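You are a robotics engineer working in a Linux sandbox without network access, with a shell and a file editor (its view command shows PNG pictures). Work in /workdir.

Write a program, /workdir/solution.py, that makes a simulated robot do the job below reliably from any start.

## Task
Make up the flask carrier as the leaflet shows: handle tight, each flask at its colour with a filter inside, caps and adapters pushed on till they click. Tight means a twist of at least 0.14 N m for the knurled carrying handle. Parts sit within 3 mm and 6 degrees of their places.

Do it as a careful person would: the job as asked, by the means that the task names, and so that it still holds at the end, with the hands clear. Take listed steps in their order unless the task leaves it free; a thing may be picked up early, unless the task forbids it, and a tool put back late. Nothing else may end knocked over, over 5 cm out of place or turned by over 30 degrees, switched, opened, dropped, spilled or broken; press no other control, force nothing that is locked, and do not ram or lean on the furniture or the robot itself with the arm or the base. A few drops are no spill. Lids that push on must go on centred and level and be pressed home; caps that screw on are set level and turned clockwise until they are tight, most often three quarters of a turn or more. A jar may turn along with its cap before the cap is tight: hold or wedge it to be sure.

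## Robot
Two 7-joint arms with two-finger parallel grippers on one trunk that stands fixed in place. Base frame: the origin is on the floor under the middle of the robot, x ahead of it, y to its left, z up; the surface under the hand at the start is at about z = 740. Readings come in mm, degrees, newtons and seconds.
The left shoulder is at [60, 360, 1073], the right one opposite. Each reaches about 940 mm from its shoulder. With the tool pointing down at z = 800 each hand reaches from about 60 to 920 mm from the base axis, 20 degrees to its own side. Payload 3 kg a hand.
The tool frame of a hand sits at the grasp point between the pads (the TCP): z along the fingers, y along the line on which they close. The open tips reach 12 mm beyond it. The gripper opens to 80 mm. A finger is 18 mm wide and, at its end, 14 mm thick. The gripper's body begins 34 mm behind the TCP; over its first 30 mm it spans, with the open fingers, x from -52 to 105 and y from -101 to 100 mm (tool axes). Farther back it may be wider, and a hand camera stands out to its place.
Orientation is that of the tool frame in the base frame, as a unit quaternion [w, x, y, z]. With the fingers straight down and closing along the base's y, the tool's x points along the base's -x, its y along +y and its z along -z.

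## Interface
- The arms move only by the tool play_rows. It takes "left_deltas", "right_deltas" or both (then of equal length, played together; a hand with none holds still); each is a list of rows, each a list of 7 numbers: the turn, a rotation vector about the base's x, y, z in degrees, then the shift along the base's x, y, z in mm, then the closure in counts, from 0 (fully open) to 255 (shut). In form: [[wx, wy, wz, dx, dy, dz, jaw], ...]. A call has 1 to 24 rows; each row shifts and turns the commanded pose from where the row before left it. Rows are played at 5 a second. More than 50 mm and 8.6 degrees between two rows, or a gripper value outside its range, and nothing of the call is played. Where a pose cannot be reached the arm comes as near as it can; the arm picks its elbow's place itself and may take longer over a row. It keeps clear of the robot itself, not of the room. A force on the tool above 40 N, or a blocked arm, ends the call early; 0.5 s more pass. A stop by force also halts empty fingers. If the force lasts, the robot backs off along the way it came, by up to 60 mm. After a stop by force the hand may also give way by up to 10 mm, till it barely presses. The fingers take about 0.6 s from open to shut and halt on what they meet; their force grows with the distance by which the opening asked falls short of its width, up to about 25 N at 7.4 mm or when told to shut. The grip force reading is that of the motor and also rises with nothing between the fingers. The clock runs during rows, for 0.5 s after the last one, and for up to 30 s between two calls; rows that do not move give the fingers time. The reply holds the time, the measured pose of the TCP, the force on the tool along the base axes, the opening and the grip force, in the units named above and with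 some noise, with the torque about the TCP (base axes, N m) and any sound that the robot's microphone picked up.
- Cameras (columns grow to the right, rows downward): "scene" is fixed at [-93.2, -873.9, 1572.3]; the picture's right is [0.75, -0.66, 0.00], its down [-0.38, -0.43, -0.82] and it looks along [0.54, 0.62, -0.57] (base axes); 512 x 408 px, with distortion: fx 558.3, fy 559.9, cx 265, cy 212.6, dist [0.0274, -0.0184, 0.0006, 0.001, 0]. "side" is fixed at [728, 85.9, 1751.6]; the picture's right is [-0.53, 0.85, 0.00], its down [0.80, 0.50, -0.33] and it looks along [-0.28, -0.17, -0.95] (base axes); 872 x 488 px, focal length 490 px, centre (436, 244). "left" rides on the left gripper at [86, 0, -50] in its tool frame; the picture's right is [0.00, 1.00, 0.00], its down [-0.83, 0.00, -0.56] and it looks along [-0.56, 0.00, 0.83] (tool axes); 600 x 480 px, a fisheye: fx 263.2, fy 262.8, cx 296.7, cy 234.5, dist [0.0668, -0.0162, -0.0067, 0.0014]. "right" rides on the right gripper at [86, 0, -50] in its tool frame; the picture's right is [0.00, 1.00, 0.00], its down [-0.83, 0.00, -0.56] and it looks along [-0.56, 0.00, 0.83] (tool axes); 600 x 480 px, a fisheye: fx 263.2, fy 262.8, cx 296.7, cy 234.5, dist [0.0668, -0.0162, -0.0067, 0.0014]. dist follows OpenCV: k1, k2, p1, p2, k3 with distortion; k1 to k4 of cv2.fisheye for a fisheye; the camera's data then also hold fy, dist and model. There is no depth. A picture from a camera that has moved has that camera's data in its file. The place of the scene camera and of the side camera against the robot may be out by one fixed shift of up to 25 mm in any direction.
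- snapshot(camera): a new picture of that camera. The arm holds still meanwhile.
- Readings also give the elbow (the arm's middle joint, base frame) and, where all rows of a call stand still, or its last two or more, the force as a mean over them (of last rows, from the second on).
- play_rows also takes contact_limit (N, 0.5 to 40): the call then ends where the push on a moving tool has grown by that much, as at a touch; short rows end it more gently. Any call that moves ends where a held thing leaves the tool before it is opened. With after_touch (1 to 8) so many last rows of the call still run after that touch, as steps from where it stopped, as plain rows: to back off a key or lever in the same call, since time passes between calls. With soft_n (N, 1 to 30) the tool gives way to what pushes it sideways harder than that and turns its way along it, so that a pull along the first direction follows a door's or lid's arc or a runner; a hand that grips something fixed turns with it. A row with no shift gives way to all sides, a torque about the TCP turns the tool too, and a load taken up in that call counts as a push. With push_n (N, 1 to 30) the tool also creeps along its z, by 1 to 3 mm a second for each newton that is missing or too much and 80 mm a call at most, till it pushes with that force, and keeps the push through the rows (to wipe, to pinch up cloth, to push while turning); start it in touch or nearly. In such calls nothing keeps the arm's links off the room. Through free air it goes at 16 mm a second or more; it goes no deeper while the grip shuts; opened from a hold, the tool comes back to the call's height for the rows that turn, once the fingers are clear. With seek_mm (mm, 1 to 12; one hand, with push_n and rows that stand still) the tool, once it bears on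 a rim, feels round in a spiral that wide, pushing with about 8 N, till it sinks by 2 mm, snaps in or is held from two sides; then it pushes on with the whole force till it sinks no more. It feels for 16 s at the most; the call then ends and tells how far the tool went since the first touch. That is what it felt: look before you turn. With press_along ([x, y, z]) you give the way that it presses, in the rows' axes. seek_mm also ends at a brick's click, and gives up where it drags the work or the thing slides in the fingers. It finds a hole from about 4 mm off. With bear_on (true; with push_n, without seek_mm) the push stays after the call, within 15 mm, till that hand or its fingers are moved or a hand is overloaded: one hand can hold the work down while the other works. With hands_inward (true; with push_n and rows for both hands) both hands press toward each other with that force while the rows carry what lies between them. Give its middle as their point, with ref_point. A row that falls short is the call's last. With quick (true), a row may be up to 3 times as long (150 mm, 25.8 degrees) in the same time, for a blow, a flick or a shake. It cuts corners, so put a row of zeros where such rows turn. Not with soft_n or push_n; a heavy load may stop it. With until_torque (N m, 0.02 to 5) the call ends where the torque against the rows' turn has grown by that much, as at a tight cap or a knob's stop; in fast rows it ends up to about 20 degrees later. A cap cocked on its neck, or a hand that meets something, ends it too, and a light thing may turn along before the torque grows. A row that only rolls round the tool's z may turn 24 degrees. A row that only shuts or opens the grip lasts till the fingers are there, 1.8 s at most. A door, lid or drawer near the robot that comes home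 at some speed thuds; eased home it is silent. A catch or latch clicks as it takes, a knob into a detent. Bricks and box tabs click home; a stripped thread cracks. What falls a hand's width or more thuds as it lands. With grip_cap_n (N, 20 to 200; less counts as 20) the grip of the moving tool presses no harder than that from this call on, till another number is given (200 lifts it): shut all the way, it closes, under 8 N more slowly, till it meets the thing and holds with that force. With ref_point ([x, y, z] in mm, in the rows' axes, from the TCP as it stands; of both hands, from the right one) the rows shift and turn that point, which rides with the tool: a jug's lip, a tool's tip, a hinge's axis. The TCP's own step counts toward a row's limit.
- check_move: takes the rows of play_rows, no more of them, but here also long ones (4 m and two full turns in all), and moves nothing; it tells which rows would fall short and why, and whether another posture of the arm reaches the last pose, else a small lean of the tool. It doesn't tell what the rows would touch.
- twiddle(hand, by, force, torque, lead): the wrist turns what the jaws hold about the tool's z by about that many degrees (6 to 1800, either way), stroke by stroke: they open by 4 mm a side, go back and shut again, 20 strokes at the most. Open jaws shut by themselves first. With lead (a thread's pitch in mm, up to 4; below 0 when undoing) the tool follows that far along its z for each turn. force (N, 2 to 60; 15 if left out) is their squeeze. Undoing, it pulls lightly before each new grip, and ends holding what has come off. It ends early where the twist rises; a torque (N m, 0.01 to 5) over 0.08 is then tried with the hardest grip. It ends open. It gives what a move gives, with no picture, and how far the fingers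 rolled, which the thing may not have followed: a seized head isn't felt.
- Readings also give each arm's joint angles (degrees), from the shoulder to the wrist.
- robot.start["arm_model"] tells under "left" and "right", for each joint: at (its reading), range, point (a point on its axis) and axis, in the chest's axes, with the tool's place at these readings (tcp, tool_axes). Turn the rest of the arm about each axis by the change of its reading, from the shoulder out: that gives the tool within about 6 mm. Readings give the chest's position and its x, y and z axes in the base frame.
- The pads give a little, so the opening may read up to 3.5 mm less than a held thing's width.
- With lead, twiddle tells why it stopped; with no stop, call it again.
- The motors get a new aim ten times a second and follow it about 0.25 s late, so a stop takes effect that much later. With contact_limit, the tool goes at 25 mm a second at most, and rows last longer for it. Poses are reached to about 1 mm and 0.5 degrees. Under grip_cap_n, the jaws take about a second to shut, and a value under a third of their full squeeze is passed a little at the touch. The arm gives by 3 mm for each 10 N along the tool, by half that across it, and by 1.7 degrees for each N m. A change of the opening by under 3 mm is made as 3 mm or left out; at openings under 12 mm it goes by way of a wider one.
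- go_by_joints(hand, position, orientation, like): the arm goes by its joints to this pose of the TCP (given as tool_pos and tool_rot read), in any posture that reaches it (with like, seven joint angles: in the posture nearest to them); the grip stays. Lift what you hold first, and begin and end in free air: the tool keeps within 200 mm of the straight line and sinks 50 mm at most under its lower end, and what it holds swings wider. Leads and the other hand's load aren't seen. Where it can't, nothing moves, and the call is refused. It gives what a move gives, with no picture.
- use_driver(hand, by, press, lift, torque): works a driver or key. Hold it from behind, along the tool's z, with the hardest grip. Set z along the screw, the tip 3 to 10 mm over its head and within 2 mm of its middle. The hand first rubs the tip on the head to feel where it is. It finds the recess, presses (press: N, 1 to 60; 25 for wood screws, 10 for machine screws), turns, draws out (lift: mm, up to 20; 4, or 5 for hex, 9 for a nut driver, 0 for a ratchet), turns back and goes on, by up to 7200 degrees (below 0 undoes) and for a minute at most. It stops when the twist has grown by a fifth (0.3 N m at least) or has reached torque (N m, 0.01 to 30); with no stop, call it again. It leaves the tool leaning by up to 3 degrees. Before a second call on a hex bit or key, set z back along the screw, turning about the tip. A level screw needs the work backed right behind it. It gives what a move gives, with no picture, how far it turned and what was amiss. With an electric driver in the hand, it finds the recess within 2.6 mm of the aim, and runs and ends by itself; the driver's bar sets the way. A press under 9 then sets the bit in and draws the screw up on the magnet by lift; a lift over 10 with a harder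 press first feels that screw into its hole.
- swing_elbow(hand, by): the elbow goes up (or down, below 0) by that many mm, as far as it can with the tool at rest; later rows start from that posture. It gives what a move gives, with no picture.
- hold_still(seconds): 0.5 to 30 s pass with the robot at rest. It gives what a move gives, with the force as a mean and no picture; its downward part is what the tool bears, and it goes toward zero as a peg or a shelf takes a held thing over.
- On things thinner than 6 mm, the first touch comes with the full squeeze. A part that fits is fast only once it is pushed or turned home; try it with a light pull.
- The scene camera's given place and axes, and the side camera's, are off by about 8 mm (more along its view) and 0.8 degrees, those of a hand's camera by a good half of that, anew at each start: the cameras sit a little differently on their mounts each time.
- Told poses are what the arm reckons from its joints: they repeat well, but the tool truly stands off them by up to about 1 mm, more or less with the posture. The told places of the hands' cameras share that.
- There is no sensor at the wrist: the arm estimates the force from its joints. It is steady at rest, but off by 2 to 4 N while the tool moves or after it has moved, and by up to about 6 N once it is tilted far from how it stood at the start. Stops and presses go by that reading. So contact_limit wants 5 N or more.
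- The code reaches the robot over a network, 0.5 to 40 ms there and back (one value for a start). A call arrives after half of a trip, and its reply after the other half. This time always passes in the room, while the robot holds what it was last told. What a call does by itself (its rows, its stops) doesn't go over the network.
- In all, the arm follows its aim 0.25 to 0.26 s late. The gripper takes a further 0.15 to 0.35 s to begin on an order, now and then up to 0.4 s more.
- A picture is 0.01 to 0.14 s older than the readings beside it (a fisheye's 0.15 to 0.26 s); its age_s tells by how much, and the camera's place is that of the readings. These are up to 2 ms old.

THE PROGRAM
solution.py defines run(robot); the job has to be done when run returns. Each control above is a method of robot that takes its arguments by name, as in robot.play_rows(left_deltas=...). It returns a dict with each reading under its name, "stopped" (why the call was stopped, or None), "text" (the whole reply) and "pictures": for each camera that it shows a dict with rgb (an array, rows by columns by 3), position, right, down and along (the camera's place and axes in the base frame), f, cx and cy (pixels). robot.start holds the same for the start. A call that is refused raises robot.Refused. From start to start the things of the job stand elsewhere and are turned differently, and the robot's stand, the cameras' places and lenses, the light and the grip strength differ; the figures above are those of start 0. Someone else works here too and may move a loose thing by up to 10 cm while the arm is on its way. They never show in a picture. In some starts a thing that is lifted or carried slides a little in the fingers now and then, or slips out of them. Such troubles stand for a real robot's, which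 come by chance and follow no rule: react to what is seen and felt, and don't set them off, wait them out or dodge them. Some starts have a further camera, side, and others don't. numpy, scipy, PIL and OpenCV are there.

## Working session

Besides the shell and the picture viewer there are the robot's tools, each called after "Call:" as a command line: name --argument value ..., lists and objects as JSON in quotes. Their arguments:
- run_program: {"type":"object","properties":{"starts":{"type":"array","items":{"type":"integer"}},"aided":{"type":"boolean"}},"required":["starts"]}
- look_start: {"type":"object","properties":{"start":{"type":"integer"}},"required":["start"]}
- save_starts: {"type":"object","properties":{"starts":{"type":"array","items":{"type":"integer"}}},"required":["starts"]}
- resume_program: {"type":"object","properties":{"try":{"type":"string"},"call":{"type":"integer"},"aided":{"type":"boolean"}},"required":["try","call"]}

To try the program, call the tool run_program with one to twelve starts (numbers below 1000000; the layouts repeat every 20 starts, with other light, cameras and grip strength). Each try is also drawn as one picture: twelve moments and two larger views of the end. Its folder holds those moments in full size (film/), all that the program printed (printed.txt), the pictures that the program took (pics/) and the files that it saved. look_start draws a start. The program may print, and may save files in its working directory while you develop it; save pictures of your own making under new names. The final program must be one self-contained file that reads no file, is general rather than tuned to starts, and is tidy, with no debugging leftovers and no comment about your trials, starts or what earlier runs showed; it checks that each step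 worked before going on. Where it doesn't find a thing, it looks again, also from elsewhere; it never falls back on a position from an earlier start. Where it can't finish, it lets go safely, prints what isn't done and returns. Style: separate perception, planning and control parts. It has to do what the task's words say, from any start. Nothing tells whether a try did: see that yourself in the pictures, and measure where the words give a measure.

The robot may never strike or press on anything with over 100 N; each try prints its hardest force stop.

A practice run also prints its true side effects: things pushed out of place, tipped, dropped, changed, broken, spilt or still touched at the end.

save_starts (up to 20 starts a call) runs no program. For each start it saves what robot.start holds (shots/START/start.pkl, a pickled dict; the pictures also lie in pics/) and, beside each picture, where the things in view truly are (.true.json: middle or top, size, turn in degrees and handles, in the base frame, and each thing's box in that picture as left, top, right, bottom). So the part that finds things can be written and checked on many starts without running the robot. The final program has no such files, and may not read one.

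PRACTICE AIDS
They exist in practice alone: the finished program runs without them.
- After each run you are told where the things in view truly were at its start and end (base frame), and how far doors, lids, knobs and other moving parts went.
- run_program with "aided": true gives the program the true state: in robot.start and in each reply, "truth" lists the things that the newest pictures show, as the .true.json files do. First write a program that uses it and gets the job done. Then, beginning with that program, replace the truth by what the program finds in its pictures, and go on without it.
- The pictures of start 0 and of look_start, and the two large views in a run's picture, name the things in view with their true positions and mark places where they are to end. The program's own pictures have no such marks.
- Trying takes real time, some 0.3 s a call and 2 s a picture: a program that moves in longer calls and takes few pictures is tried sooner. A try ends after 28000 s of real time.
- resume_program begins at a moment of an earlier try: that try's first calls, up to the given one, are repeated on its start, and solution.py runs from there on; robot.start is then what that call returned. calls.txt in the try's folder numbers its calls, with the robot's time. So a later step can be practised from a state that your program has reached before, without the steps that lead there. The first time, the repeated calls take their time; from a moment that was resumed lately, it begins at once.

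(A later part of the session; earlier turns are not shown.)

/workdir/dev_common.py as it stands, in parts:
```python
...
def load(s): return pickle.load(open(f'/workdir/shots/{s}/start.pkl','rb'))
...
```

```bash
cd /workdir; cat src/d_scene.py src/e_planning.py
```

```text
FLAT = (4, 4, 0.01, 0.01, 0.01, 2)  # slack of a thing that can only slide and turn on the bench
BENCH = np.array([[250.0, -580.0], [930.0, 470.0]])  # where the things of the job may be


def round_about(point, reach):
    """The part of the bench within reach of a point, as its two corners."""
    return np.clip([point[:2] - reach, point[:2] + reach], *BENCH)


def right_way_round(T, views, others):
    """Of an adapter's pose and the same turned end for end, the one whose flange is where the pictures show it."""
    def merit(U):
        flange = fit(FLANGE, U, views, np.ones(6), pose(apply(U, FLANGE.middle)), others)
        return quality(ADAPTER, U, views, others) + quality(FLANGE, flange, views, others)
    return max((T, fit(ADAPTER, T @ END_FOR_END, views, (1.5, 1.5, 1, 3, 3, 3), others=others, rough=True)), key=merit)


class Scene:
    """What is known of the bench: the carrier with what is seated on it, the loose parts, and the rest."""

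    def __init__(self):
        self.carrier = self.tray = self.mat = self.leaflet = None
        self.loose = []
        self.seated = {}  # by (kind, colour of the well); the handle's colour is None

    def things(self, *without):
        everything = [self.carrier, self.tray, self.mat, self.leaflet, *self.loose, *self.seated.values()]
        return [thing for thing in everything if thing is not None and thing not in without]

    def loose_of(self, kind):
        return [thing for thing in self.loose if thing.kind is kind]

    def stack(self, colour):
        """What is seated in one well, from the bottom up."""
        return [thing for (_, well), thing in self.seated.items() if well == colour]

    def support(self, kind, colour):
        """The thing that takes a part."""
        if kind is ADAPTER_KIND:
            return self.seated[CAP_KIND, colour]
        return self.seated[FLASK_KINDS[colour], colour] if kind in (FILTER_KIND, CAP_KIND) else self.carrier

    def goal(self, kind, colour):
        """Where a part belongs. Adapters lean away from the carrier's labels."""
        T, support = self.carrier.pose @ pose((WELL_X.get(colour, 0.0), 0, kind.seat)), self.support(kind, colour)
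        if support is not self.carrier:
            T[:2, 3] = apply(support.pose, support.shape.solids[-1].b)[:2]
        return T

    def resting_places(self, corners, spacing):
        """A grid of points on the bench, the mat, the tray and the carrier."""
        places = grid((*corners[0], TABLE_Z), (*corners[1], TABLE_Z), spacing)
        for thing in (self.mat, self.tray, self.carrier):
            for solid in thing.shape.solids if thing else ():
                local = apply(inverse(thing.pose), places)
                local[:, 2] = solid.high[2] - 1
                places[solid.holds(local), 2] = TABLE_Z + solid.high[2]
        return places

    def find_fixture(self, shape, turns, corners, views, sure):
        """The carrier, the tray, the mat or the leaflet, or None."""
        places = grid((*corners[0], TABLE_Z), (*corners[1], TABLE_Z), 6.0 if shape in (CARRIER, LEAFLET) else 4.0)
        poses = [fit(shape, T, views, FLAT, rough=True) for T in candidates(shape, turns, places, views[:2], 4)]
        best = max(poses, key=lambda T: quality(shape, T, views))
        return Thing(shape, best) if quality(shape, best, views) >= sure else None

    def move_carrier(self, T):
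        change = T @ inverse(self.carrier.pose)
        for thing in (self.carrier, *self.seated.values()):
            thing.pose = change @ thing.pose

    def find_carrier(self, views, corners, turns):
        found = self.find_fixture(CARRIER, turns, corners, views, 0.33)
        if found and self.carrier:
            self.move_carrier(found.pose)
        self.carrier = self.carrier or found
        return found is not None

    def confirm_carrier(self, view, held=()):
        """Corrects the carrier's pose by a new view. False if it is not there."""
        others = self.things(self.carrier) + list(held)
        T = fit(CARRIER, self.carrier.pose, [view], (1.5, 1.5, 0.01, 0.01, 0.01, 0.5), others=others)
        if quality(CARRIER, T, [view], others) < 0.3:
            return False
        self.move_carrier(T)
        return True

    def _standing_in_holes(self, kind, views):
        """Parts of this kind that stand in the block's holes, with their qualities."""
        if kind is HANDLE_KIND:
            guesses = [pose(HANDLE_HOLE)]
        else:
            guesses = [pose(hole - X, turn(Y, 4) @ turn(Z, -90)) for hole in ADAPTER_HOLES if kind is ADAPTER_KIND]
        for guess in guesses if self.tray else ():
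            thing = Thing(kind.shape, self.tray.pose @ guess, kind, in_hole=True)
            yield self._refit(thing, views, rough=True), thing

    def _refit(self, thing, views, rough=False, slack=None):
        """Fits a loose part to some views, as far as it can have shifted and turned where it lies."""
        others, frame = self.things(thing), None
        if thing.in_hole:
            slack, frame = (0.7, 0.7, 0.3, 1, 1, 4 if thing.kind is ADAPTER_KIND else 0.01), pose(thing.pose[:3, 3])
        thing.pose = fit(thing.shape, thing.pose, views, slack, frame, others, rough)
        if thing.kind is ADAPTER_KIND and not thing.in_hole:
            thing.pose = right_way_round(thing.pose, views, others)
        return quality(thing.shape, thing.pose, views, others)

    def _lying_about(self, kind, turns, views, corners, count):
        """Parts of this kind that may rest somewhere in one of the given ways, with their qualities."""
        upright = len(turns) == 1
        places = self.resting_places(corners, 2.5 if upright else 4.0)
        tilt = {FILTER_KIND: 12, CAP_KIND: 6}.get(kind, 0.3) if upright else 10
        slack = (2.5, 2.5, 3, tilt, tilt, 0.01 if upright else 6)
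        for T in candidates(kind.shape, turns, places, views[:3 if upright else 2], 4 + 3 * count):
            thing = Thing(kind.shape, T, kind)
            if not self._clashes(thing, 0.4):
                yield self._refit(thing, views, True, slack), thing

    def _clashes(self, thing, share):
        skin = thing.skin
        solid = [other for other in self.things(thing, self.mat) if not (thing.in_hole and other is self.tray)]
        twins = [other for other in self.loose_of(thing.kind) if np.linalg.norm(other.middle - thing.middle) < 16]
        return bool(twins) or any(other.holds(skin).mean() > share for other in solid)

    def discover(self, kind, views, corners, total, ways=None):
        """Adds loose parts of a kind, as some views show them, till there are so many. True if there are."""
        def missing():
            return total - len(self.loose_of(kind))
        for turns in [None] + kind.rests[:ways]:
            if missing() <= 0:
                break
            found = self._lying_about(kind, turns, views, corners, missing()) if turns else self._standing_in_holes(kind, views)
            for merit, thing in sorted(found, key=lambda entry: -entry[0]):
                if missing() > 0 and merit >= kind.sure and not self._clashes(thing, 0.15):
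                    self.loose.append(thing)
        return missing() <= 0

    def confirm(self, thing, views):
        """Corrects a loose part's pose by close views. False if it is no longer there."""
        spin = 0.01 if thing.kind is not ADAPTER_KIND and thing.tilt < 45 else 3
        tilt = 0.2 if thing.kind in FLASK_KINDS.values() and thing.tilt < 10 else 1.5 * len(views)
        trials = []
        for slip, favour in ((1.5, 1.15), (7.0, 1.0)):
            trial = Thing(thing.shape, thing.pose, thing.kind, thing.in_hole)
            self.loose[self.loose.index(thing)] = trial
            merit = self._refit(trial, views, slip > 2, (slip, slip, 0.8 * len(views), tilt, tilt, spin))
            self.loose[self.loose.index(trial)] = thing
            trials.append((merit * favour, merit, trial.pose))
        _, merit, T = max(trials, key=lambda entry: entry[0])
        if merit >= 0.8 * thing.kind.sure:
            thing.pose = T
        return merit >= 0.8 * thing.kind.sure

    def confirm_held(self, thing, view):
        """Corrects the pose of a part in the hand, where it may have slid or swung between the pads."""
        others, trials = self.things(thing), []
        for slack, favour in (((0.8, 0.2, 0.8, 0.5, 1, 0.5), 1.12), ((4, 0.3, 5, 1, 8, 1), 1.0)):
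            T = fit(thing.shape, thing.pose, [view], slack, view.tool, others, rough=favour == 1)
            merit = quality(thing.shape, T, [view], others)
            trials.append((merit * favour, merit, T))
        _, merit, thing.pose = max(trials, key=lambda entry: entry[0])
        return merit

    def confirm_seated(self, thing, view, held=()):
        """Corrects a seated part's place in its well by a view. Gives how well it is seen there."""
        others = self.things(thing) + list(held)
        T = fit(thing.shape, thing.pose, [view], (1.2, 1.2, 0.2, 0.2, 0.2, 0.01), others=others)
        merit = quality(thing.shape, T, [view], others)
        if merit >= 0.7 * thing.kind.sure:
            thing.pose = T
        return merit


# ======================================================================================
# Planning
# ======================================================================================

SIDES = {"left": 1.0, "right": -1.0}
STANDOFF = 60.0  # a grasp is looked at from this far back along the tool
HANDOVER = np.array([500.0, 0.0, 1010.0])


class Reach:
    """An arm's joint angles for a tool pose, reckoned with the elbow up, and how far they are from their ends."""

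    def __init__(self, side, model, chest):
        points, axes = np.array(model["point"]), np.array(model["axis"])
        tool_z = unit(np.array(model["tcp"]) - points[6])
        self.side, self.shoulder = SIDES[side], points[1] + chest
        self.upper, self.fore = np.linalg.norm(points[3] - points[1]), np.linalg.norm(points[4] - points[3])
        self.kink = np.radians(angle_between(points[4] - points[3], axes[4] * np.sign(axes[4] @ (points[4] - points[3]))))
        to_tcp = np.array(model["tcp"]) - points[5]
        self.length, self.offset = to_tcp @ tool_z, np.linalg.norm(np.cross(to_tcp, tool_z))
        self.roll_sign, self.roll_range = np.sign(axes[6] @ tool_z), model["range"][6]

    def solve(self, tools):
        """For poses of the tool: the margin in degrees (below 0 is out of reach), the wrists and the elbows."""
        z = tools[:, :3, 2]
        hub = tools[:, :3, 3] - self.length * z
        forearm = unit(unit((hub - self.shoulder) * (1, 1, 0)) - 0.4 * Z)
        for _ in range(6):
            out = unit(forearm - np.sum(forearm * z, axis=1, keepdims=True) * z)
            wrist = hub - self.offset * out
            span = np.linalg.norm(wrist - self.shoulder, axis=1, keepdims=True)
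            along = (wrist - self.shoulder) / span
            up = unit(Z - along[:, 2:] * along)
            dip = np.arccos(np.clip((span ** 2 + self.fore ** 2 - self.upper ** 2) / (2 * span * self.fore), -1, 1))
            forearm = along * np.cos(dip + self.kink) - up * np.sin(dip + self.kink)
        elbow = wrist - self.fore * (along * np.cos(dip) - up * np.sin(dip))
        forward = -tools[:, :3, 0]
        roll = np.degrees(np.arctan2(np.sum(np.cross(out, forward) * z, axis=1), np.sum(out * forward, axis=1)))
        roll = wrap(self.roll_sign * roll, np.mean(self.roll_range))
        margins = [np.ptp(self.roll_range) / 2 - np.abs(roll - np.mean(self.roll_range)),
                   angle_between(forearm, z) - 8, 150 - angle_between(forearm, z),
                   130 - angle_between(np.cross(forearm, z), np.cross(up, along)),
                   (self.upper + self.fore - 12 - span[:, 0]) / 2, (span[:, 0] - 230) / 2]
        return np.min(margins, axis=0), wrist, elbow

    def margin(self, *tools):
        return self.solve(np.array(tools))[0].min()

    def balls(self, tool):
        """Middles of balls of 65 mm radius that cover the wrist and the forearm."""
        _, wrist, elbow = self.solve(tool[None])
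        return np.linspace(wrist[0], elbow[0], 5)


def corners_of(boxes, grow=0.0):
    return np.array([[box.low - grow, box.high + grow] for box in boxes])


HAND_BULK = corners_of(HAND_BODY + [HAND_CAMERA], 2.0)
HAND_SKIN = np.vstack([box.skin(12.0) for box in HAND_BODY + [HAND_CAMERA]])


def hand_boxes(opening, swept=0.0):
    """The hand's boxes as pairs of corners; swept covers its way back along the tool too."""
    boxes = np.vstack([corners_of(fingers(opening)), HAND_BULK])
    boxes[:, 0, 2] -= swept
    return boxes


def hand_skin(tool, opening):
    return apply(tool, np.vstack([HAND_SKIN] + [box.skin(4.0) for box in fingers(opening)]))


def gap(boxes, T, cloud, bench=True):
    """The least distance (at most 30) from boxes at a pose to a cloud of points and to the bench."""
    local, least = (cloud - T[:3, 3]) @ T[:3, :3], 30.0
    local = local[((local > boxes[:, 0].min(axis=0) - least) & (local < boxes[:, 1].max(axis=0) + least)).all(axis=1)]
    if len(local):
        outside = np.maximum(boxes[:, 0, None] - local, local - boxes[:, 1, None])
        least = min(least, (np.linalg.norm(np.maximum(outside, 0), axis=2) + np.minimum(outside.max(axis=2), 0)).min())
    if bench:
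        least = min(least, T[2, 3] + (boxes * T[2, :3]).min(axis=1).sum(axis=1).min() - TABLE_Z)
    return least


def backed(tool, distance):
    return shifted(tool, -distance * tool[:3, 2])


def between(start, end, count, laps=0):
    """Poses from start to end: the lean of the tool and its turn round the vertical change evenly."""
    def split(T):
        lean = swing(-Z, T[:3, 2])
        return rotation_vector(lean), heading((lean.T @ T[:3, :3] @ DOWN)[:, 0])
    (lean0, yaw0), (lean1, yaw1) = split(start), split(end)
    yaw = wrap(yaw1 - yaw0)
    yaw -= 360 * laps * np.sign(yaw)
    return [pose(start[:3, 3] + part * (end[:3, 3] - start[:3, 3]),
                 turn(lean0 + part * (lean1 - lean0), 1.0) @ turn(Z, yaw0 + part * yaw) @ DOWN)
            for part in np.linspace(0, 1, count + 1)[1:]]


def levelled(thing):
    """A round part's pose, spun round its axis so that its x is level."""
    if thing.kind is ADAPTER_KIND:
        return thing.pose
    axis = thing.pose[:3, 2]
    level = unit(np.cross(Z, axis)) if thing.tilt > 3 else unit(X - axis[0] * axis)
    return pose(thing.pose[:3, 3], np.column_stack([level, np.cross(axis, level), axis]))


@dataclass
class Grasp:
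    side: str
    grip: Grip
    tool: np.ndarray  # the tool's pose in the base frame
    opening: float
    cost: float


@dataclass
class Plan:
    """How a part is picked up, and what follows: "seat" it, "hand over" or "set down"."""
    pick: Grasp
    then: str
    cost: float


class Planner:
    """Chooses grasps, viewpoints and ways that the arms reach and that keep clear of the things."""

    def __init__(self, scene, arms):
        self.scene, self.arms = scene, arms

    def cloud(self, *without):
        return np.vstack([np.empty((0, 3))] + [thing.skin for thing in self.scene.things(*without)])

    def other_arm(self, side):
        """Points on the other arm's hand and forearm."""
        arm = self.arms[other(side)]
        ball = 65 * unit(Box((-1, 1), (-1, 1), (-1, 1)).skin(0.6))
        return np.vstack([hand_skin(arm.pose, arm.opening)] + [middle + ball for middle in arm.reach.balls(arm.pose)])

    def room(self, side, tool, boxes, cloud):
        """The least distance from a hand and its forearm to a cloud."""
        least = gap(boxes, tool, cloud)
        balls = self.arms[side].reach.balls(tool)
        high = cloud[cloud[:, 2] > balls[:, 2].min() - 100]
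        if len(high):
            least = min(least, np.linalg.norm(high - balls[:, None], axis=2).min() - 65)
        return min(least, balls[:, 2].min() - 65 - TABLE_Z)

    def _best_pose(self, side, tools, costs, judge):
        """Of some tool poses, the cheapest that is in reach and that the judge (giving a further cost) lets pass."""
        arm = self.arms[side]
        margins = np.minimum(*(arm.reach.solve(np.array([shifted(T, rise * Z) for T in tools]))[0] for rise in (0, 70)))
        leans = angle_between(np.array(tools)[:, :3, 2], -Z)
        costs = np.array(costs) + (leans / 30) ** 2 + np.maximum(0, 35 - margins) / 8
        best = None
        for i in np.argsort(costs):
            if best and best[0] <= costs[i]:
                break
            if margins[i] > 6 and leans[i] < 65:
                verdict = judge(tools[i])
                if verdict and (best is None or costs[i] + verdict[0] < best[0]):
                    best = (costs[i] + verdict[0], i, verdict[1])
        return best

    def _turning_cost(self, side, tool, present):
        """A small cost for turning away from the pose that the hand has, or from facing ahead."""
        ahead = turn(Z, heading(tool[:3, 3] - self.arms[side].reach.shoulder)) @ DOWN
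        return np.linalg.norm(rotation_vector(tool[:3, :3] @ (ahead if present is None else present[:3, :3]).T)) / (
            90 if present is None else 15)

    def picking(self, side, thing, grip, cloud, present=None, least=1.2):
        """The best grasp of one grip on a part as it lies, or None."""
        own = thing.skin

        def judge(tool):
            for play in (18, 12, 7):
                opening = grip.width + play
                room = self.room(side, tool, hand_boxes(opening, STANDOFF), cloud)
                if room > least and gap(hand_boxes(opening, STANDOFF), tool, own, False) > 0.5:
                    lifted = min(gap(hand_boxes(grip.width), shifted(tool, rise * Z), cloud) for rise in (15, 35, 60))
                    if lifted > least:
                        return 4 / max(min(room, lifted), 0.7) + (18 - play) / 5, opening
            return None

        tools = [levelled(thing) @ grip.tool(spin) for spin in grip.spins]
        best = self._best_pose(side, tools, [grip.cost + self._turning_cost(side, T, present) for T in tools], judge)
        return best and Grasp(side, grip, tools[best[1]], best[2], best[0])

    def seating(self, side, kind, colour, held, width, present=None, least=2.0):
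        """The best tool pose, with its cost, at which a part held like this (its pose in the tool frame) is seated."""
        cloud, goal = self.cloud(*self.scene.stack(colour)), self.scene.goal(kind, colour)
        boxes = hand_boxes(width + 9, STANDOFF)

        def judge(tool):
            room = min([self.room(side, tool, boxes, cloud)]
                       + [gap(hand_boxes(width), shifted(tool, rise * Z), cloud) for rise in (15, 35, 60)])
            return (10 / max(room, 1), None) if room > least else None

        spins = [0.0] if kind is ADAPTER_KIND else np.arange(0.0, 360, 15)
        if present is not None and kind is not ADAPTER_KIND:
            now = present @ held
            spins += heading((swing(now[:3, 2], Z) @ now[:3, :3])[:, 0]) - heading(goal[:3, 0])
        tools = [goal @ pose(R=turn(Z, spin)) @ inverse(held) for spin in spins]
        best = self._best_pose(side, tools, [self._turning_cost(side, T, present) for T in tools], judge)
        return best and (best[0], tools[best[1]])

    def _seatings(self, side, kind, colour):
        """The grips with which this hand can seat a part, one by one, with their costs."""
        for grip in sorted(kind.seating_grips, key=lambda grip: grip.cost):
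            seating = self.seating(side, kind, colour, inverse(grip.tool(grip.spins[0])), grip.width)
            if seating:
                yield grip, seating[0]

    def plan(self, thing, colour, sides, present=None, least=1.2):
        """How to bring a loose part to its place: straight there, by way of the other hand, or first into the open."""
        kind, cloud, plans = thing.kind, self.cloud(thing), []
        cloud = cloud[np.linalg.norm(cloud - thing.middle, axis=1) < 450]
        for side in sides:
            for grip, cost in self._seatings(side, kind, colour) if thing.tilt < 115 else ():
                if plans and min(plan.cost for plan in plans) < grip.cost + 3:
                    break
                pick = self.picking(side, thing, grip, cloud, present, least)
                if pick:
                    plans.append(Plan(pick, "seat", pick.cost + cost))
            if plans:
                return min(plans, key=lambda plan: plan.cost)
        for side in sides:
            grips = kind.other_grips + (kind.seating_grips if thing.tilt < 45 else [])
            picks = sorted(filter(None, (self.picking(side, thing, grip, cloud, present, least) for grip in grips)),
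                           key=lambda pick: pick.cost)
            for pick in picks[:12]:
                if self.handing(side, thing, inverse(pick.tool) @ thing.pose, pick.grip.width, colour):
                    return Plan(pick, "hand over", pick.cost + 20)
            plans += [Plan(pick, "set down", pick.cost + 40) for pick in picks[:1]]
        return min(plans, key=lambda plan: plan.cost, default=None)

    def handing(self, side, thing, held, width, colour):
        """The giving hand's pose and the other hand's grasp for a hand-over, or None."""
        taker, kind, options = other(side), thing.kind, []
        giver = inverse(held)  # all is first worked out in the part's frame
        giver_skin = np.vstack([hand_skin(backed(giver, back), width + 10) for back in (0, 25)])
        for grip, seating_cost in itertools.islice(self._seatings(taker, kind, colour), 3):
            for spin in grip.spins:
                tool = grip.tool(spin)
                room = gap(hand_boxes(grip.width + 18, STANDOFF), tool, giver_skin, False)
                if room > 3 and angle_between(tool[:3, 2], giver[:3, 2]) > 55:
                    options += [(grip.cost + seating_cost + 10 / room + cost, grip, T @ giver, T @ tool)
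                                for cost, T in self._meetings(side, giver, tool)]
        for cost, grip, giving, taking in sorted(options, key=lambda option: option[0])[:20]:
            apart = np.linalg.norm(self.arms[side].reach.balls(giving)[:, None] - self.arms[taker].reach.balls(taking), axis=2)
            if apart.min() > 170 and min(gap(hand_boxes(40), T, self.cloud(thing)) for T in (giving, taking)) > 20:
                return giving, Grasp(taker, grip, taking, grip.width + 18, cost)
        return None

    def _meetings(self, side, giver, taker):
        """Poses of the part, with their costs, at which both hands reach it, each from its own side."""
        inward = unit(SIDES[side] * (taker[:3, 2] - giver[:3, 2]))
        onward = unit(taker[:3, 2] + giver[:3, 2] + 0.01 * giver[:3, 0])
        onward = unit(onward - onward @ inward * inward)
        own = np.column_stack([np.cross(onward, inward), inward, -onward])
        turns = [turn(Z, yaw) @ turn(Y, -pitch) @ own.T for yaw in (-30, 0, 30) for pitch in (-40, -20, 0, 20, 40)]
        poses = [pose(HANDOVER - R @ taker[:3, 3], R) for R in turns]
        margins = np.minimum(self.arms[side].reach.solve(np.array([T @ giver for T in poses]))[0],
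                             self.arms[other(side)].reach.solve(np.array([T @ taker for T in poses]))[0])
        return [(max(0, 50 - margin) / 6, T) for margin, T in zip(margins, poses) if margin > 10]

    def setting_down(self, side, thing, held, rest):
        """The tool pose at which a held part lies in the open, turned as in the pose of rest or round the vertical."""
        cloud = self.cloud(thing)
        places = grid((400, -500, TABLE_Z), (720, 420, TABLE_Z), 20.0)
        free = cKDTree(cloud[:, :2]).query(places[:, :2])[0]
        places = places[np.argsort(np.linalg.norm(places - rest[:3, 3], axis=1) / 6 - np.minimum(free, 110))[:12]]
        tools, costs = [], []
        for (rank, place), yaw in itertools.product(enumerate(places), range(-180, 180, 45)):
            R = turn(Z, yaw) @ rest[:3, :3]
            low = (thing.shape.skin @ R[2]).min()
            tools.append(pose(place - (R @ thing.shape.middle) * (1, 1, 0) + (1.5 - low) * Z, R) @ inverse(held))
            tools[-1][2, 3] += max(0.0, 1.0 - gap(hand_boxes(30), tools[-1], cloud[:0]))
            costs.append(rank / 4 + abs(yaw) / 90)

        def judge(tool):
            return (0.0, None) if gap(hand_boxes(60, STANDOFF), tool, cloud, False) > 10 else None

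        best = self._best_pose(side, tools, costs, judge)
        return best and tools[best[1]]

    def viewpoint(self, side, target, distance, yaw, slant, lowest=0.0):
        """A tool pose from which the camera sees a target, about as asked, or None."""
        cloud, arm = np.vstack([self.cloud(), self.other_arm(side)]), self.arms[side]
        for further, veer in itertools.product((0, 25, 50, 90, 140), (0, 25, -25)):
            R = turn(Z, yaw + veer) @ turn(Y, max(0.0, 22 - slant)) @ DOWN
            sight = turn(Z, yaw + veer) @ turn(Y, -slant) @ -Z
            tool = pose(target - (distance + further) * sight - R @ HAND_CAMERA_AT, R)
            if tool[2, 3] >= lowest and arm.reach.margin(tool) > 8 and self.room(side, tool, self._load(side), cloud) > 15:
                return tool
        return None

    def _load(self, side):
        """The boxes of a hand as it is now, with what it holds."""
        arm = self.arms[side]
        if arm.part is None:
            return hand_boxes(80.0)
        skin = apply(arm.held, arm.part.shape.skin)
        return np.vstack([hand_boxes(arm.opening), [[skin.min(axis=0), skin.max(axis=0)]]])

    def route(self, side, end, opening=None):
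        """The legs of a clear way, each a list of poses: up, across and down again. None if there is none."""
        arm = self.arms[side]
        start, cloud = arm.pose, np.vstack([self.cloud(arm.part), self.other_arm(side)])
        boxes = self._load(side) if arm.part or opening is None else np.vstack([hand_boxes(opening), hand_boxes(arm.opening)])
        ends = min(self.room(side, T, boxes, cloud) for T in (start, end))
        top = max(start[2, 3], end[2, 3])
        for height in [None] + list(np.arange(top, max(top, 1130) + 1, 20)):
            over = [T if height is None else shifted(T, (height - T[2, 3]) * Z) for T in (start, end)]
            count = 2 + int(np.linalg.norm(over[1][:3, 3] - over[0][:3, 3]) / 20
                            + np.linalg.norm(rotation_vector(end[:3, :3] @ start[:3, :3].T)) / 8)
            across = max((between(*over, count * (1 + 3 * laps), laps) for laps in (0, 1)),
                         key=lambda poses: self._passable(side, poses))
            need = min(14.0, ends - 1) if height is None and count < 5 else 14.0
            if all(self.room(side, T, boxes, cloud) > need for T in across[:-1]):
                return [across] if height is None else [[over[0]], across, [end]]
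        return None

    def _passable(self, side, poses):
        """The least margin of reach along a way; all good ways rate the same."""
        return min(self.arms[side].reach.margin(*poses), 3.0)


def other(side):
    return "left" if side == "right" else "right"
```

```bash
cd /workdir; cat xlib.py; cat dv.py; cat dev_common.py
```

```text
import numpy as np, pickle, time, cv2
from scipy.spatial.transform import Rotation as Rot
DOWN=np.diag([-1.,1.,-1.])
def rz(a): return Rot.from_euler('z',a,degrees=True).as_matrix()
def ry(a): return Rot.from_euler('y',a,degrees=True).as_matrix()
def rx(a): return Rot.from_euler('x',a,degrees=True).as_matrix()
def q2R(q): return Rot.from_quat([q[1],q[2],q[3],q[0]]).as_matrix()
CAM=np.array([86.,0,-50])
class X:
    def __init__(s,robot):
        s.r=robot; s.st=robot.start; s.jaw={'left':0,'right':0}; s.n=0; s.shots=[]
    def pose(s,h): return np.array(s.st[h+'_tool_pos']),q2R(s.st[h+'_tool_rot'])
    def play(s,h,rows,**k):
        s.st=s.r.play_rows(**{h+'_deltas':[[float(v) for v in r] for r in rows]},**k); return s.st
    def move(s,h,p=None,R=None,jaw=None,step=45,astep=8,hold=0,**k):
        p0,R0=s.pose(h)
        p=p0 if p is None else np.array(p,float); R=R0 if R is None else R
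        if jaw is not None: s.jaw[h]=jaw
        w=Rot.from_matrix(R@R0.T).as_rotvec(degrees=True); d=p-p0
        n=max(1,int(np.ceil(max(np.linalg.norm(d)/step,np.linalg.norm(w)/astep))))
        rows=[[*(w/n),*(d/n),s.jaw[h]]]*n+[[0]*6+[s.jaw[h]]]*hold
        for i in range(0,len(rows),24):
            s.play(h,rows[i:i+24],**k)
            if s.st['stopped']: break
        return s.st
    def show(s,h,tag=''):
        t=s.st; p,R=s.pose(h)
        print(tag,'t',t['time'],'p',t[h+'_tool_pos'],'eul',np.round(Rot.from_matrix(R@DOWN.T).as_euler('xyz',degrees=True),1),'F',t[h+'_wrist_force'],'T',t[h+'_torque'],'w',t[h+'_gripper_width'],t[h+'_finger_force'],'stop',t['stopped'],[ (k,t[k]) for k in t if 'sound' in k])
    def snap(s,c,name):
        r=s.r.snapshot(camera=c); s.last=r
        pic=r['pictures'][c]
        s.shots.append((name,c,pic,{k:v for k,v in r.items() if k!='pictures'}))
        return pic
    def save(s): pickle.dump(s.shots,open('shots.pkl','wb'))
    def aim(s,h,target,dist,yaw=0,pitch=0):
        R=rz(yaw)@ry(-pitch)@DOWN
        al=R@np.array([-.56,0,.83]); c=np.array(target)-al*dist
        s.move(h,c-R@CAM,R,hold=1)
    def things(s,name):
        return [t for t in s.st['truth'] if name in t['name']]
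    def extra(s):
        std=('time','left_','right_','chest','truth')
        print('   >>',[l[:400] for l in s.st['text'].split('\n') if not l.startswith(std)],{k:v for k,v in s.st.items() if not k.startswith(std) and k not in('text','pictures','stopped','arm_model')})
    def tr(s,name,cam='side',zmin=800):
        r=s.r.snapshot(camera=cam)
        print('   TRUTH',[(t['name'][:8],t['centre'],t['yaw'],t['tilt']) for t in r['truth'] if any(n in t['name'] for n in name.split(',')) and t['centre'][2]>zmin])
    def grip(s,h,w,**k):
        s.jaw[h]=int(round(255*(1-w/80))); s.play(h,[[0]*6+[s.jaw[h]]]*2,**k)
    def probe(s,h,n,step,fmax,tag=''):
        out=[]
        for i in range(n):
            s.play(h,[[0,0,0,0,0,-step,s.jaw[h]],[0]*6+[s.jaw[h]],[0]*6+[s.jaw[h]]])
            f=s.st[h+'_mean force']; ex=[l for l in s.st['text'].split('\n') if l.startswith(('sound','stopped','heard'))]
            out.append(f"{s.st[h+'_tool_pos'][2]}:{f[2]:.0f}"+(str(ex) if ex else ''))
            if ex: s.extra()
            if f[2]>fmax: break
        print(tag,' '.join(out))
import sys, time, pickle, glob
import lib
from lib import *
from dev_common import shots, label, grid as mosaic, truth as layout_truth
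np.set_printoptions(precision=1,suppress=True,linewidth=170)
NOM=pose((86,0,-50),np.column_stack([[0,1,0],unit(np.array([-.8272,0,-.5619])),unit(np.array([-.5619,0,.8272]))]))
def mkviews(S,opening=80):
    cams={};V={}
    for n,(_,c,p,r) in S.items():
        if c in('left','right'):
            cam=cams.setdefault(c,None) or Camera(p); cams[c]=cam
            told=pose(p['position'],Rotation.from_matrix(np.column_stack([p['right'],p['down'],p['along']])).as_matrix())
            V[n]=View(cam,p,told@inverse(NOM),opening.get(n,80) if isinstance(opening,dict) else opening); V[n].raw=p['rgb']; V[n].hand=c; V[n].name=n
    return cams,V
def crop(view,items,half=60,scale=3,centre=None,gain=True,mask=False):
    """items: list of (shape,T[,colour]); crop round first"""
    sh,T=items[0][:2]
    c=apply(T,sh.middle) if centre is None else centre
    uv=view.project(c); hp=half*263/np.linalg.norm(c-view.eye); s=scale*60/hp
    n=int(2*60*scale)
    M=np.array([[-s,0,n/2+s*uv[0]],[0,-s,n/2+s*uv[1]]])
    raw=view.raw if hasattr(view,'raw') else view.rgb.astype(np.uint8)
    im=cv2.warpAffine(np.ascontiguousarray(raw[:,:,::-1]),M,(n,n),flags=cv2.INTER_CUBIC)
    if gain: im=(255*(im/max(1,np.percentile(im,99.5))).clip(0,1)**.7).astype(np.uint8)
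    for it in items:
        P=visible_contour(view,it[0],it[1])[0]
        if not len(P): continue
        for q in view.project(P)@M[:,:2].T+M[:,2]:
            cv2.circle(im,(int(q[0]*8),int(q[1]*8)),8,it[2] if len(it)>2 else (255,0,255),-1,cv2.LINE_AA,3)
    return label(im,getattr(view,'name',''))
def whole(view,items,scale=1):
    raw=view.raw if hasattr(view,'raw') else view.rgb.astype(np.uint8)
    im=cv2.resize(np.ascontiguousarray(raw[:,:,::-1]),None,fx=scale,fy=scale)
    for it in items:
        P=visible_contour(view,it[0],it[1])[0]
        if not len(P): continue
        for q in (view.project(P)+.5)*scale-.5: cv2.circle(im,(int(q[0]*8),int(q[1]*8)),5,it[2] if len(it)>2 else (255,0,255),-1,cv2.LINE_AA,3)
    return label(im[::-1,::-1],getattr(view,'name',''))
def tpose(t,h):
    return pose(np.array(t['centre'])-h/2*Z,turn(Z,t['yaw']))
STARTS=[20,21,22,25,26,29,30,31,36,37]
def survey(s):
    S=shots(f'012_start{s}'); cams,V=mkviews(S)
    tr=S['start'][3]['truth']; C=tpose([t for t in tr if 'carrier' in t['name']][0],36)
    for h in cams:
        vs=[V[h+str(i)] for i in range(5)]; find_pads(cams[h],vs[:2]); cams[h].first=cams[h].mount.copy(); calibrate(cams[h],vs,C)
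    return cams,V,tr,C
def ortho(v,x0,x1,y0,y1,z,res=.5,step=20):
    u,w=np.meshgrid(np.arange(x0,x1,res),np.arange(y1,y0,-res))
    uv=v.project(np.dstack([u,w,0*u+z])).astype(np.float32)
    im=cv2.remap(np.ascontiguousarray(v.raw[:,:,::-1]),uv,None,cv2.INTER_CUBIC); im=(255*(im/255)**.7).astype(np.uint8)
    for k in np.arange(np.ceil(x0/step)*step,x1,step):
        c=int((k-x0)/res); cv2.line(im,(c,0),(c,8),(0,0,255),1); cv2.putText(im,str(int(k)),(c-10,20),0,.35,(0,0,255),1)
    for k in np.arange(np.ceil(y0/step)*step,y1,step):
        c=int((y1-k)/res); cv2.line(im,(0,c),(8,c),(0,0,255),1); cv2.putText(im,str(int(k)),(10,c+3),0,.35,(0,0,255),1)
    return im
import pickle, json, glob, numpy as np, cv2
def load(s): return pickle.load(open(f'/workdir/shots/{s}/start.pkl','rb'))
def truth(s):
    out={}
    for f in glob.glob(f'/workdir/shots/{s}/pics/*.true.json'):
        for t in json.load(open(f))['things']:
            out[(t['name'],tuple(t['centre']))]=t
    return sorted(out.values(),key=lambda t:t['name'])
def rays(p,uv):
    uv=np.asarray(uv,float).reshape(-1,1,2)
    K=np.array([[p['f'],0,p['cx']],[0,p.get('fy',p['f']),p['cy']],[0,0,1]])
    if p.get('model')=='fisheye': n=cv2.fisheye.undistortPoints(uv,K,np.array(p['dist'],float))
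    else: n=cv2.undistortPoints(uv,K,np.array(p.get('dist',[0]*5),float))
    n=n.reshape(-1,2); d=n[:,:1]*p['right']+n[:,1:]*p['down']+p['along']
    return d/np.linalg.norm(d,axis=1,keepdims=True)
def proj(p,P):
    P=np.asarray(P,float); sh=P.shape[:-1]; d=P.reshape(-1,3)-p['position']
    x,y,z=d@p['right'],d@p['down'],d@p['along']
    if p.get('model')=='fisheye':
        r=np.hypot(x,y)+1e-9; t=np.arctan2(r,z); k=p['dist']; t2=t*t
        s=t*(1+t2*(k[0]+t2*(k[1]+t2*(k[2]+t2*k[3]))))/r; a,b=x*s,y*s
    else:
        a,b=x/z,y/z
        if 'dist' in p:
            k=p['dist']; r2=a*a+b*b; s=1+r2*(k[0]+r2*(k[1]+r2*k[4])); a,b=a*s+2*k[2]*a*b+k[3]*(r2+2*a*a),b*s+k[2]*(r2+2*b*b)+2*k[3]*a*b
    return np.stack([a*p['f']+p['cx'],b*p.get('fy',p['f'])+p['cy']],-1).reshape(*sh,2)
def tri(obs):
    A=np.zeros((3,3));b=np.zeros(3)
    for p,uv in obs:
        d=rays(p,uv)[0];M=np.eye(3)-np.outer(d,d);A+=M;b+=M@p['position']
    return np.linalg.solve(A,b)
def ortho(p,o,ex,ey,w,h,res):
    u,v=np.meshgrid(np.arange(0,w,res),np.arange(0,h,res))
    uv=proj(p,np.array(o)+u[...,None]*np.array(ex)+v[...,None]*np.array(ey)).astype(np.float32)
    return cv2.remap(np.ascontiguousarray(p['rgb'][:,:,::-1]),uv[...,0],uv[...,1],cv2.INTER_CUBIC)
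def shots(run): return {s[0]:s for s in pickle.load(open(glob.glob(f'/workdir/runs/{run}*')[0]+'/shots.pkl','rb'))}
def label(im,t):
    im=np.ascontiguousarray(im); cv2.putText(im,str(t),(4,16),0,.55,(0,255,255),1,cv2.LINE_AA); return im
def grid(ims,n):
    h=max(i.shape[0] for i in ims); w=max(i.shape[1] for i in ims)
    ims=[cv2.copyMakeBorder(i,0,h-i.shape[0],0,w-i.shape[1],cv2.BORDER_CONSTANT) for i in ims]
    while len(ims)%n: ims.append(np.zeros_like(ims[0]))
    return np.vstack([np.hstack(ims[i:i+n]) for i in range(0,len(ims),n)])
def plot(im,o,ex,ey,res,step=10):
    im=im.copy()
    for k in np.arange(0,im.shape[1]*res,step):
        cv2.line(im,(int(k/res),0),(int(k/res),6),(0,255,255),1); cv2.putText(im,str(int(o[0]+ex*k)),(int(k/res)-8,18),0,.33,(0,255,255),1)
    for k in np.arange(0,im.shape[0]*res,step):
        cv2.line(im,(0,int(k/res)),(6,int(k/res)),(0,255,255),1); cv2.putText(im,str(int(o[1]+ey*k)),(8,int(k/res)+3),0,.33,(0,255,255),1)
    return im
```

```bash
cd /workdir; cat t11.py; ls runs; python3 - <<'E'
import pickle,numpy as np
s=pickle.load(open('shots/0/start.pkl','rb'))
print(s.keys())
np.set_printoptions(precision=3,suppress=True)
for side in ('left','right'):
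    m=s['arm_model'][side]
    for k,v in m.items(): print(side,k,np.array(v).tolist())
E
```

```text
from dv import *
S=shots('012_start20'); st=S['start'][3]
def q2T(r,h): q=r[h+'_tool_rot']; return pose(r[h+'_tool_pos'],Rotation.from_quat([*q[1:],q[0]]).as_matrix())
for h in SIDES:
    R=Reach(h,st['arm_model'][h],np.array(st['chest position'])); print(vars(R))
    print(R.solve(q2T(st,h)[None]),st[h+'_elbow'],st[h+'_joint angles'])
    for p in((560,0,880),(800,SIDES[h]*250,760),(320,SIDES[h]*250,790)):
        print(p,[int(R.margin(pose(p,turn(Z,y)@DOWN))) for y in range(-180,181,30)])
print(Grip(Z,Z,1,25,0).tool(0).round(2))
002_start8
003_start10
004_start0
005_start4
006_start4
007_start4
008_start4
009_start4
010_start4
011_start4
012_start20
012_start21
012_start22
012_start25
012_start26
012_start29
012_start30
012_start31
012_start36
012_start37
dict_keys(['stopped', 'text', 'time', 'left_tool_pos', 'left_tool_rot', 'left_wrist_force', 'left_torque', 'left_gripper_width', 'left_finger_force', 'left_joint angles', 'left_elbow', 'right_tool_pos', 'right_tool_rot', 'right_wrist_force', 'right_torque', 'right_gripper_width', 'right_finger_force', 'right_joint angles', 'right_elbow', 'chest position', 'chest axes', 'pictures', 'arm_model'])
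left at [9.88, -15.78, 8.26, 131.45, 2.49, 64.2, 16.81]
left range [[-164.0, 164.0], [-99.0, 99.0], [-164.0, 164.0], [6.0, 174.0], [-164.0, 164.0], [-33.0, 179.0], [-209.0, 119.0]]
left point [[60.0, 360.0, 0.0], [60.0, 360.0, 0.0], [-24.7, 374.8, 304.1], [50.7, 349.6, 326.3], [415.1, 236.2, 233.3], [415.1, 236.2, 233.3], [499.3, 210.8, 126.3]]
left axis [[0.0, 0.0, -1.0], [0.1716, 0.9852, 0.0], [0.2679, -0.0467, -0.9623], [0.3061, 0.9512, 0.0391], [-0.8621, 0.2595, 0.4353], [0.2882, 0.9576, -0.0001], [0.0001, 0.0001, 1.0]]
left slides [False, False, False, False, False, False, False]
left tcp [499.3, 210.8, 26.3]
left tool_axes [[-1.0, -0.001, 0.0001], [-0.001, 1.0, -0.0001], [-0.0001, -0.0001, -1.0]]
right at [5.55, 4.26, -0.43, 120.74, 0.02, 55.01, 5.08]
right range [[-164.0, 164.0], [-99.0, 99.0], [-164.0, 164.0], [6.0, 174.0], [-164.0, 164.0], [-33.0, 179.0], [-209.0, 119.0]]
right point [[60.0, -360.0, 0.0], [60.0, -360.0, 0.0], [83.3, -357.7, 315.1], [165.3, -350.4, 309.0], [525.7, -318.2, 156.4], [525.7, -318.2, 156.4], [613.4, -310.4, 49.4]]
right axis [[0.0, 0.0, 1.0], [-0.0967, 0.9953, 0.0], [0.0739, 0.0072, 0.9972], [-0.0893, 0.996, -0.0006], [0.816, 0.0728, -0.5735], [-0.0891, 0.996, -0.0002], [0.0, -0.0002, -1.0]]
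right slides [False, False, False, False, False, False, False]
right tcp [613.4, -310.4, -50.6]
right tool_axes [[-1.0, -0.0005, 0.0], [-0.0005, 1.0, -0.0002], [0.0, -0.0002, -1.0]]
```

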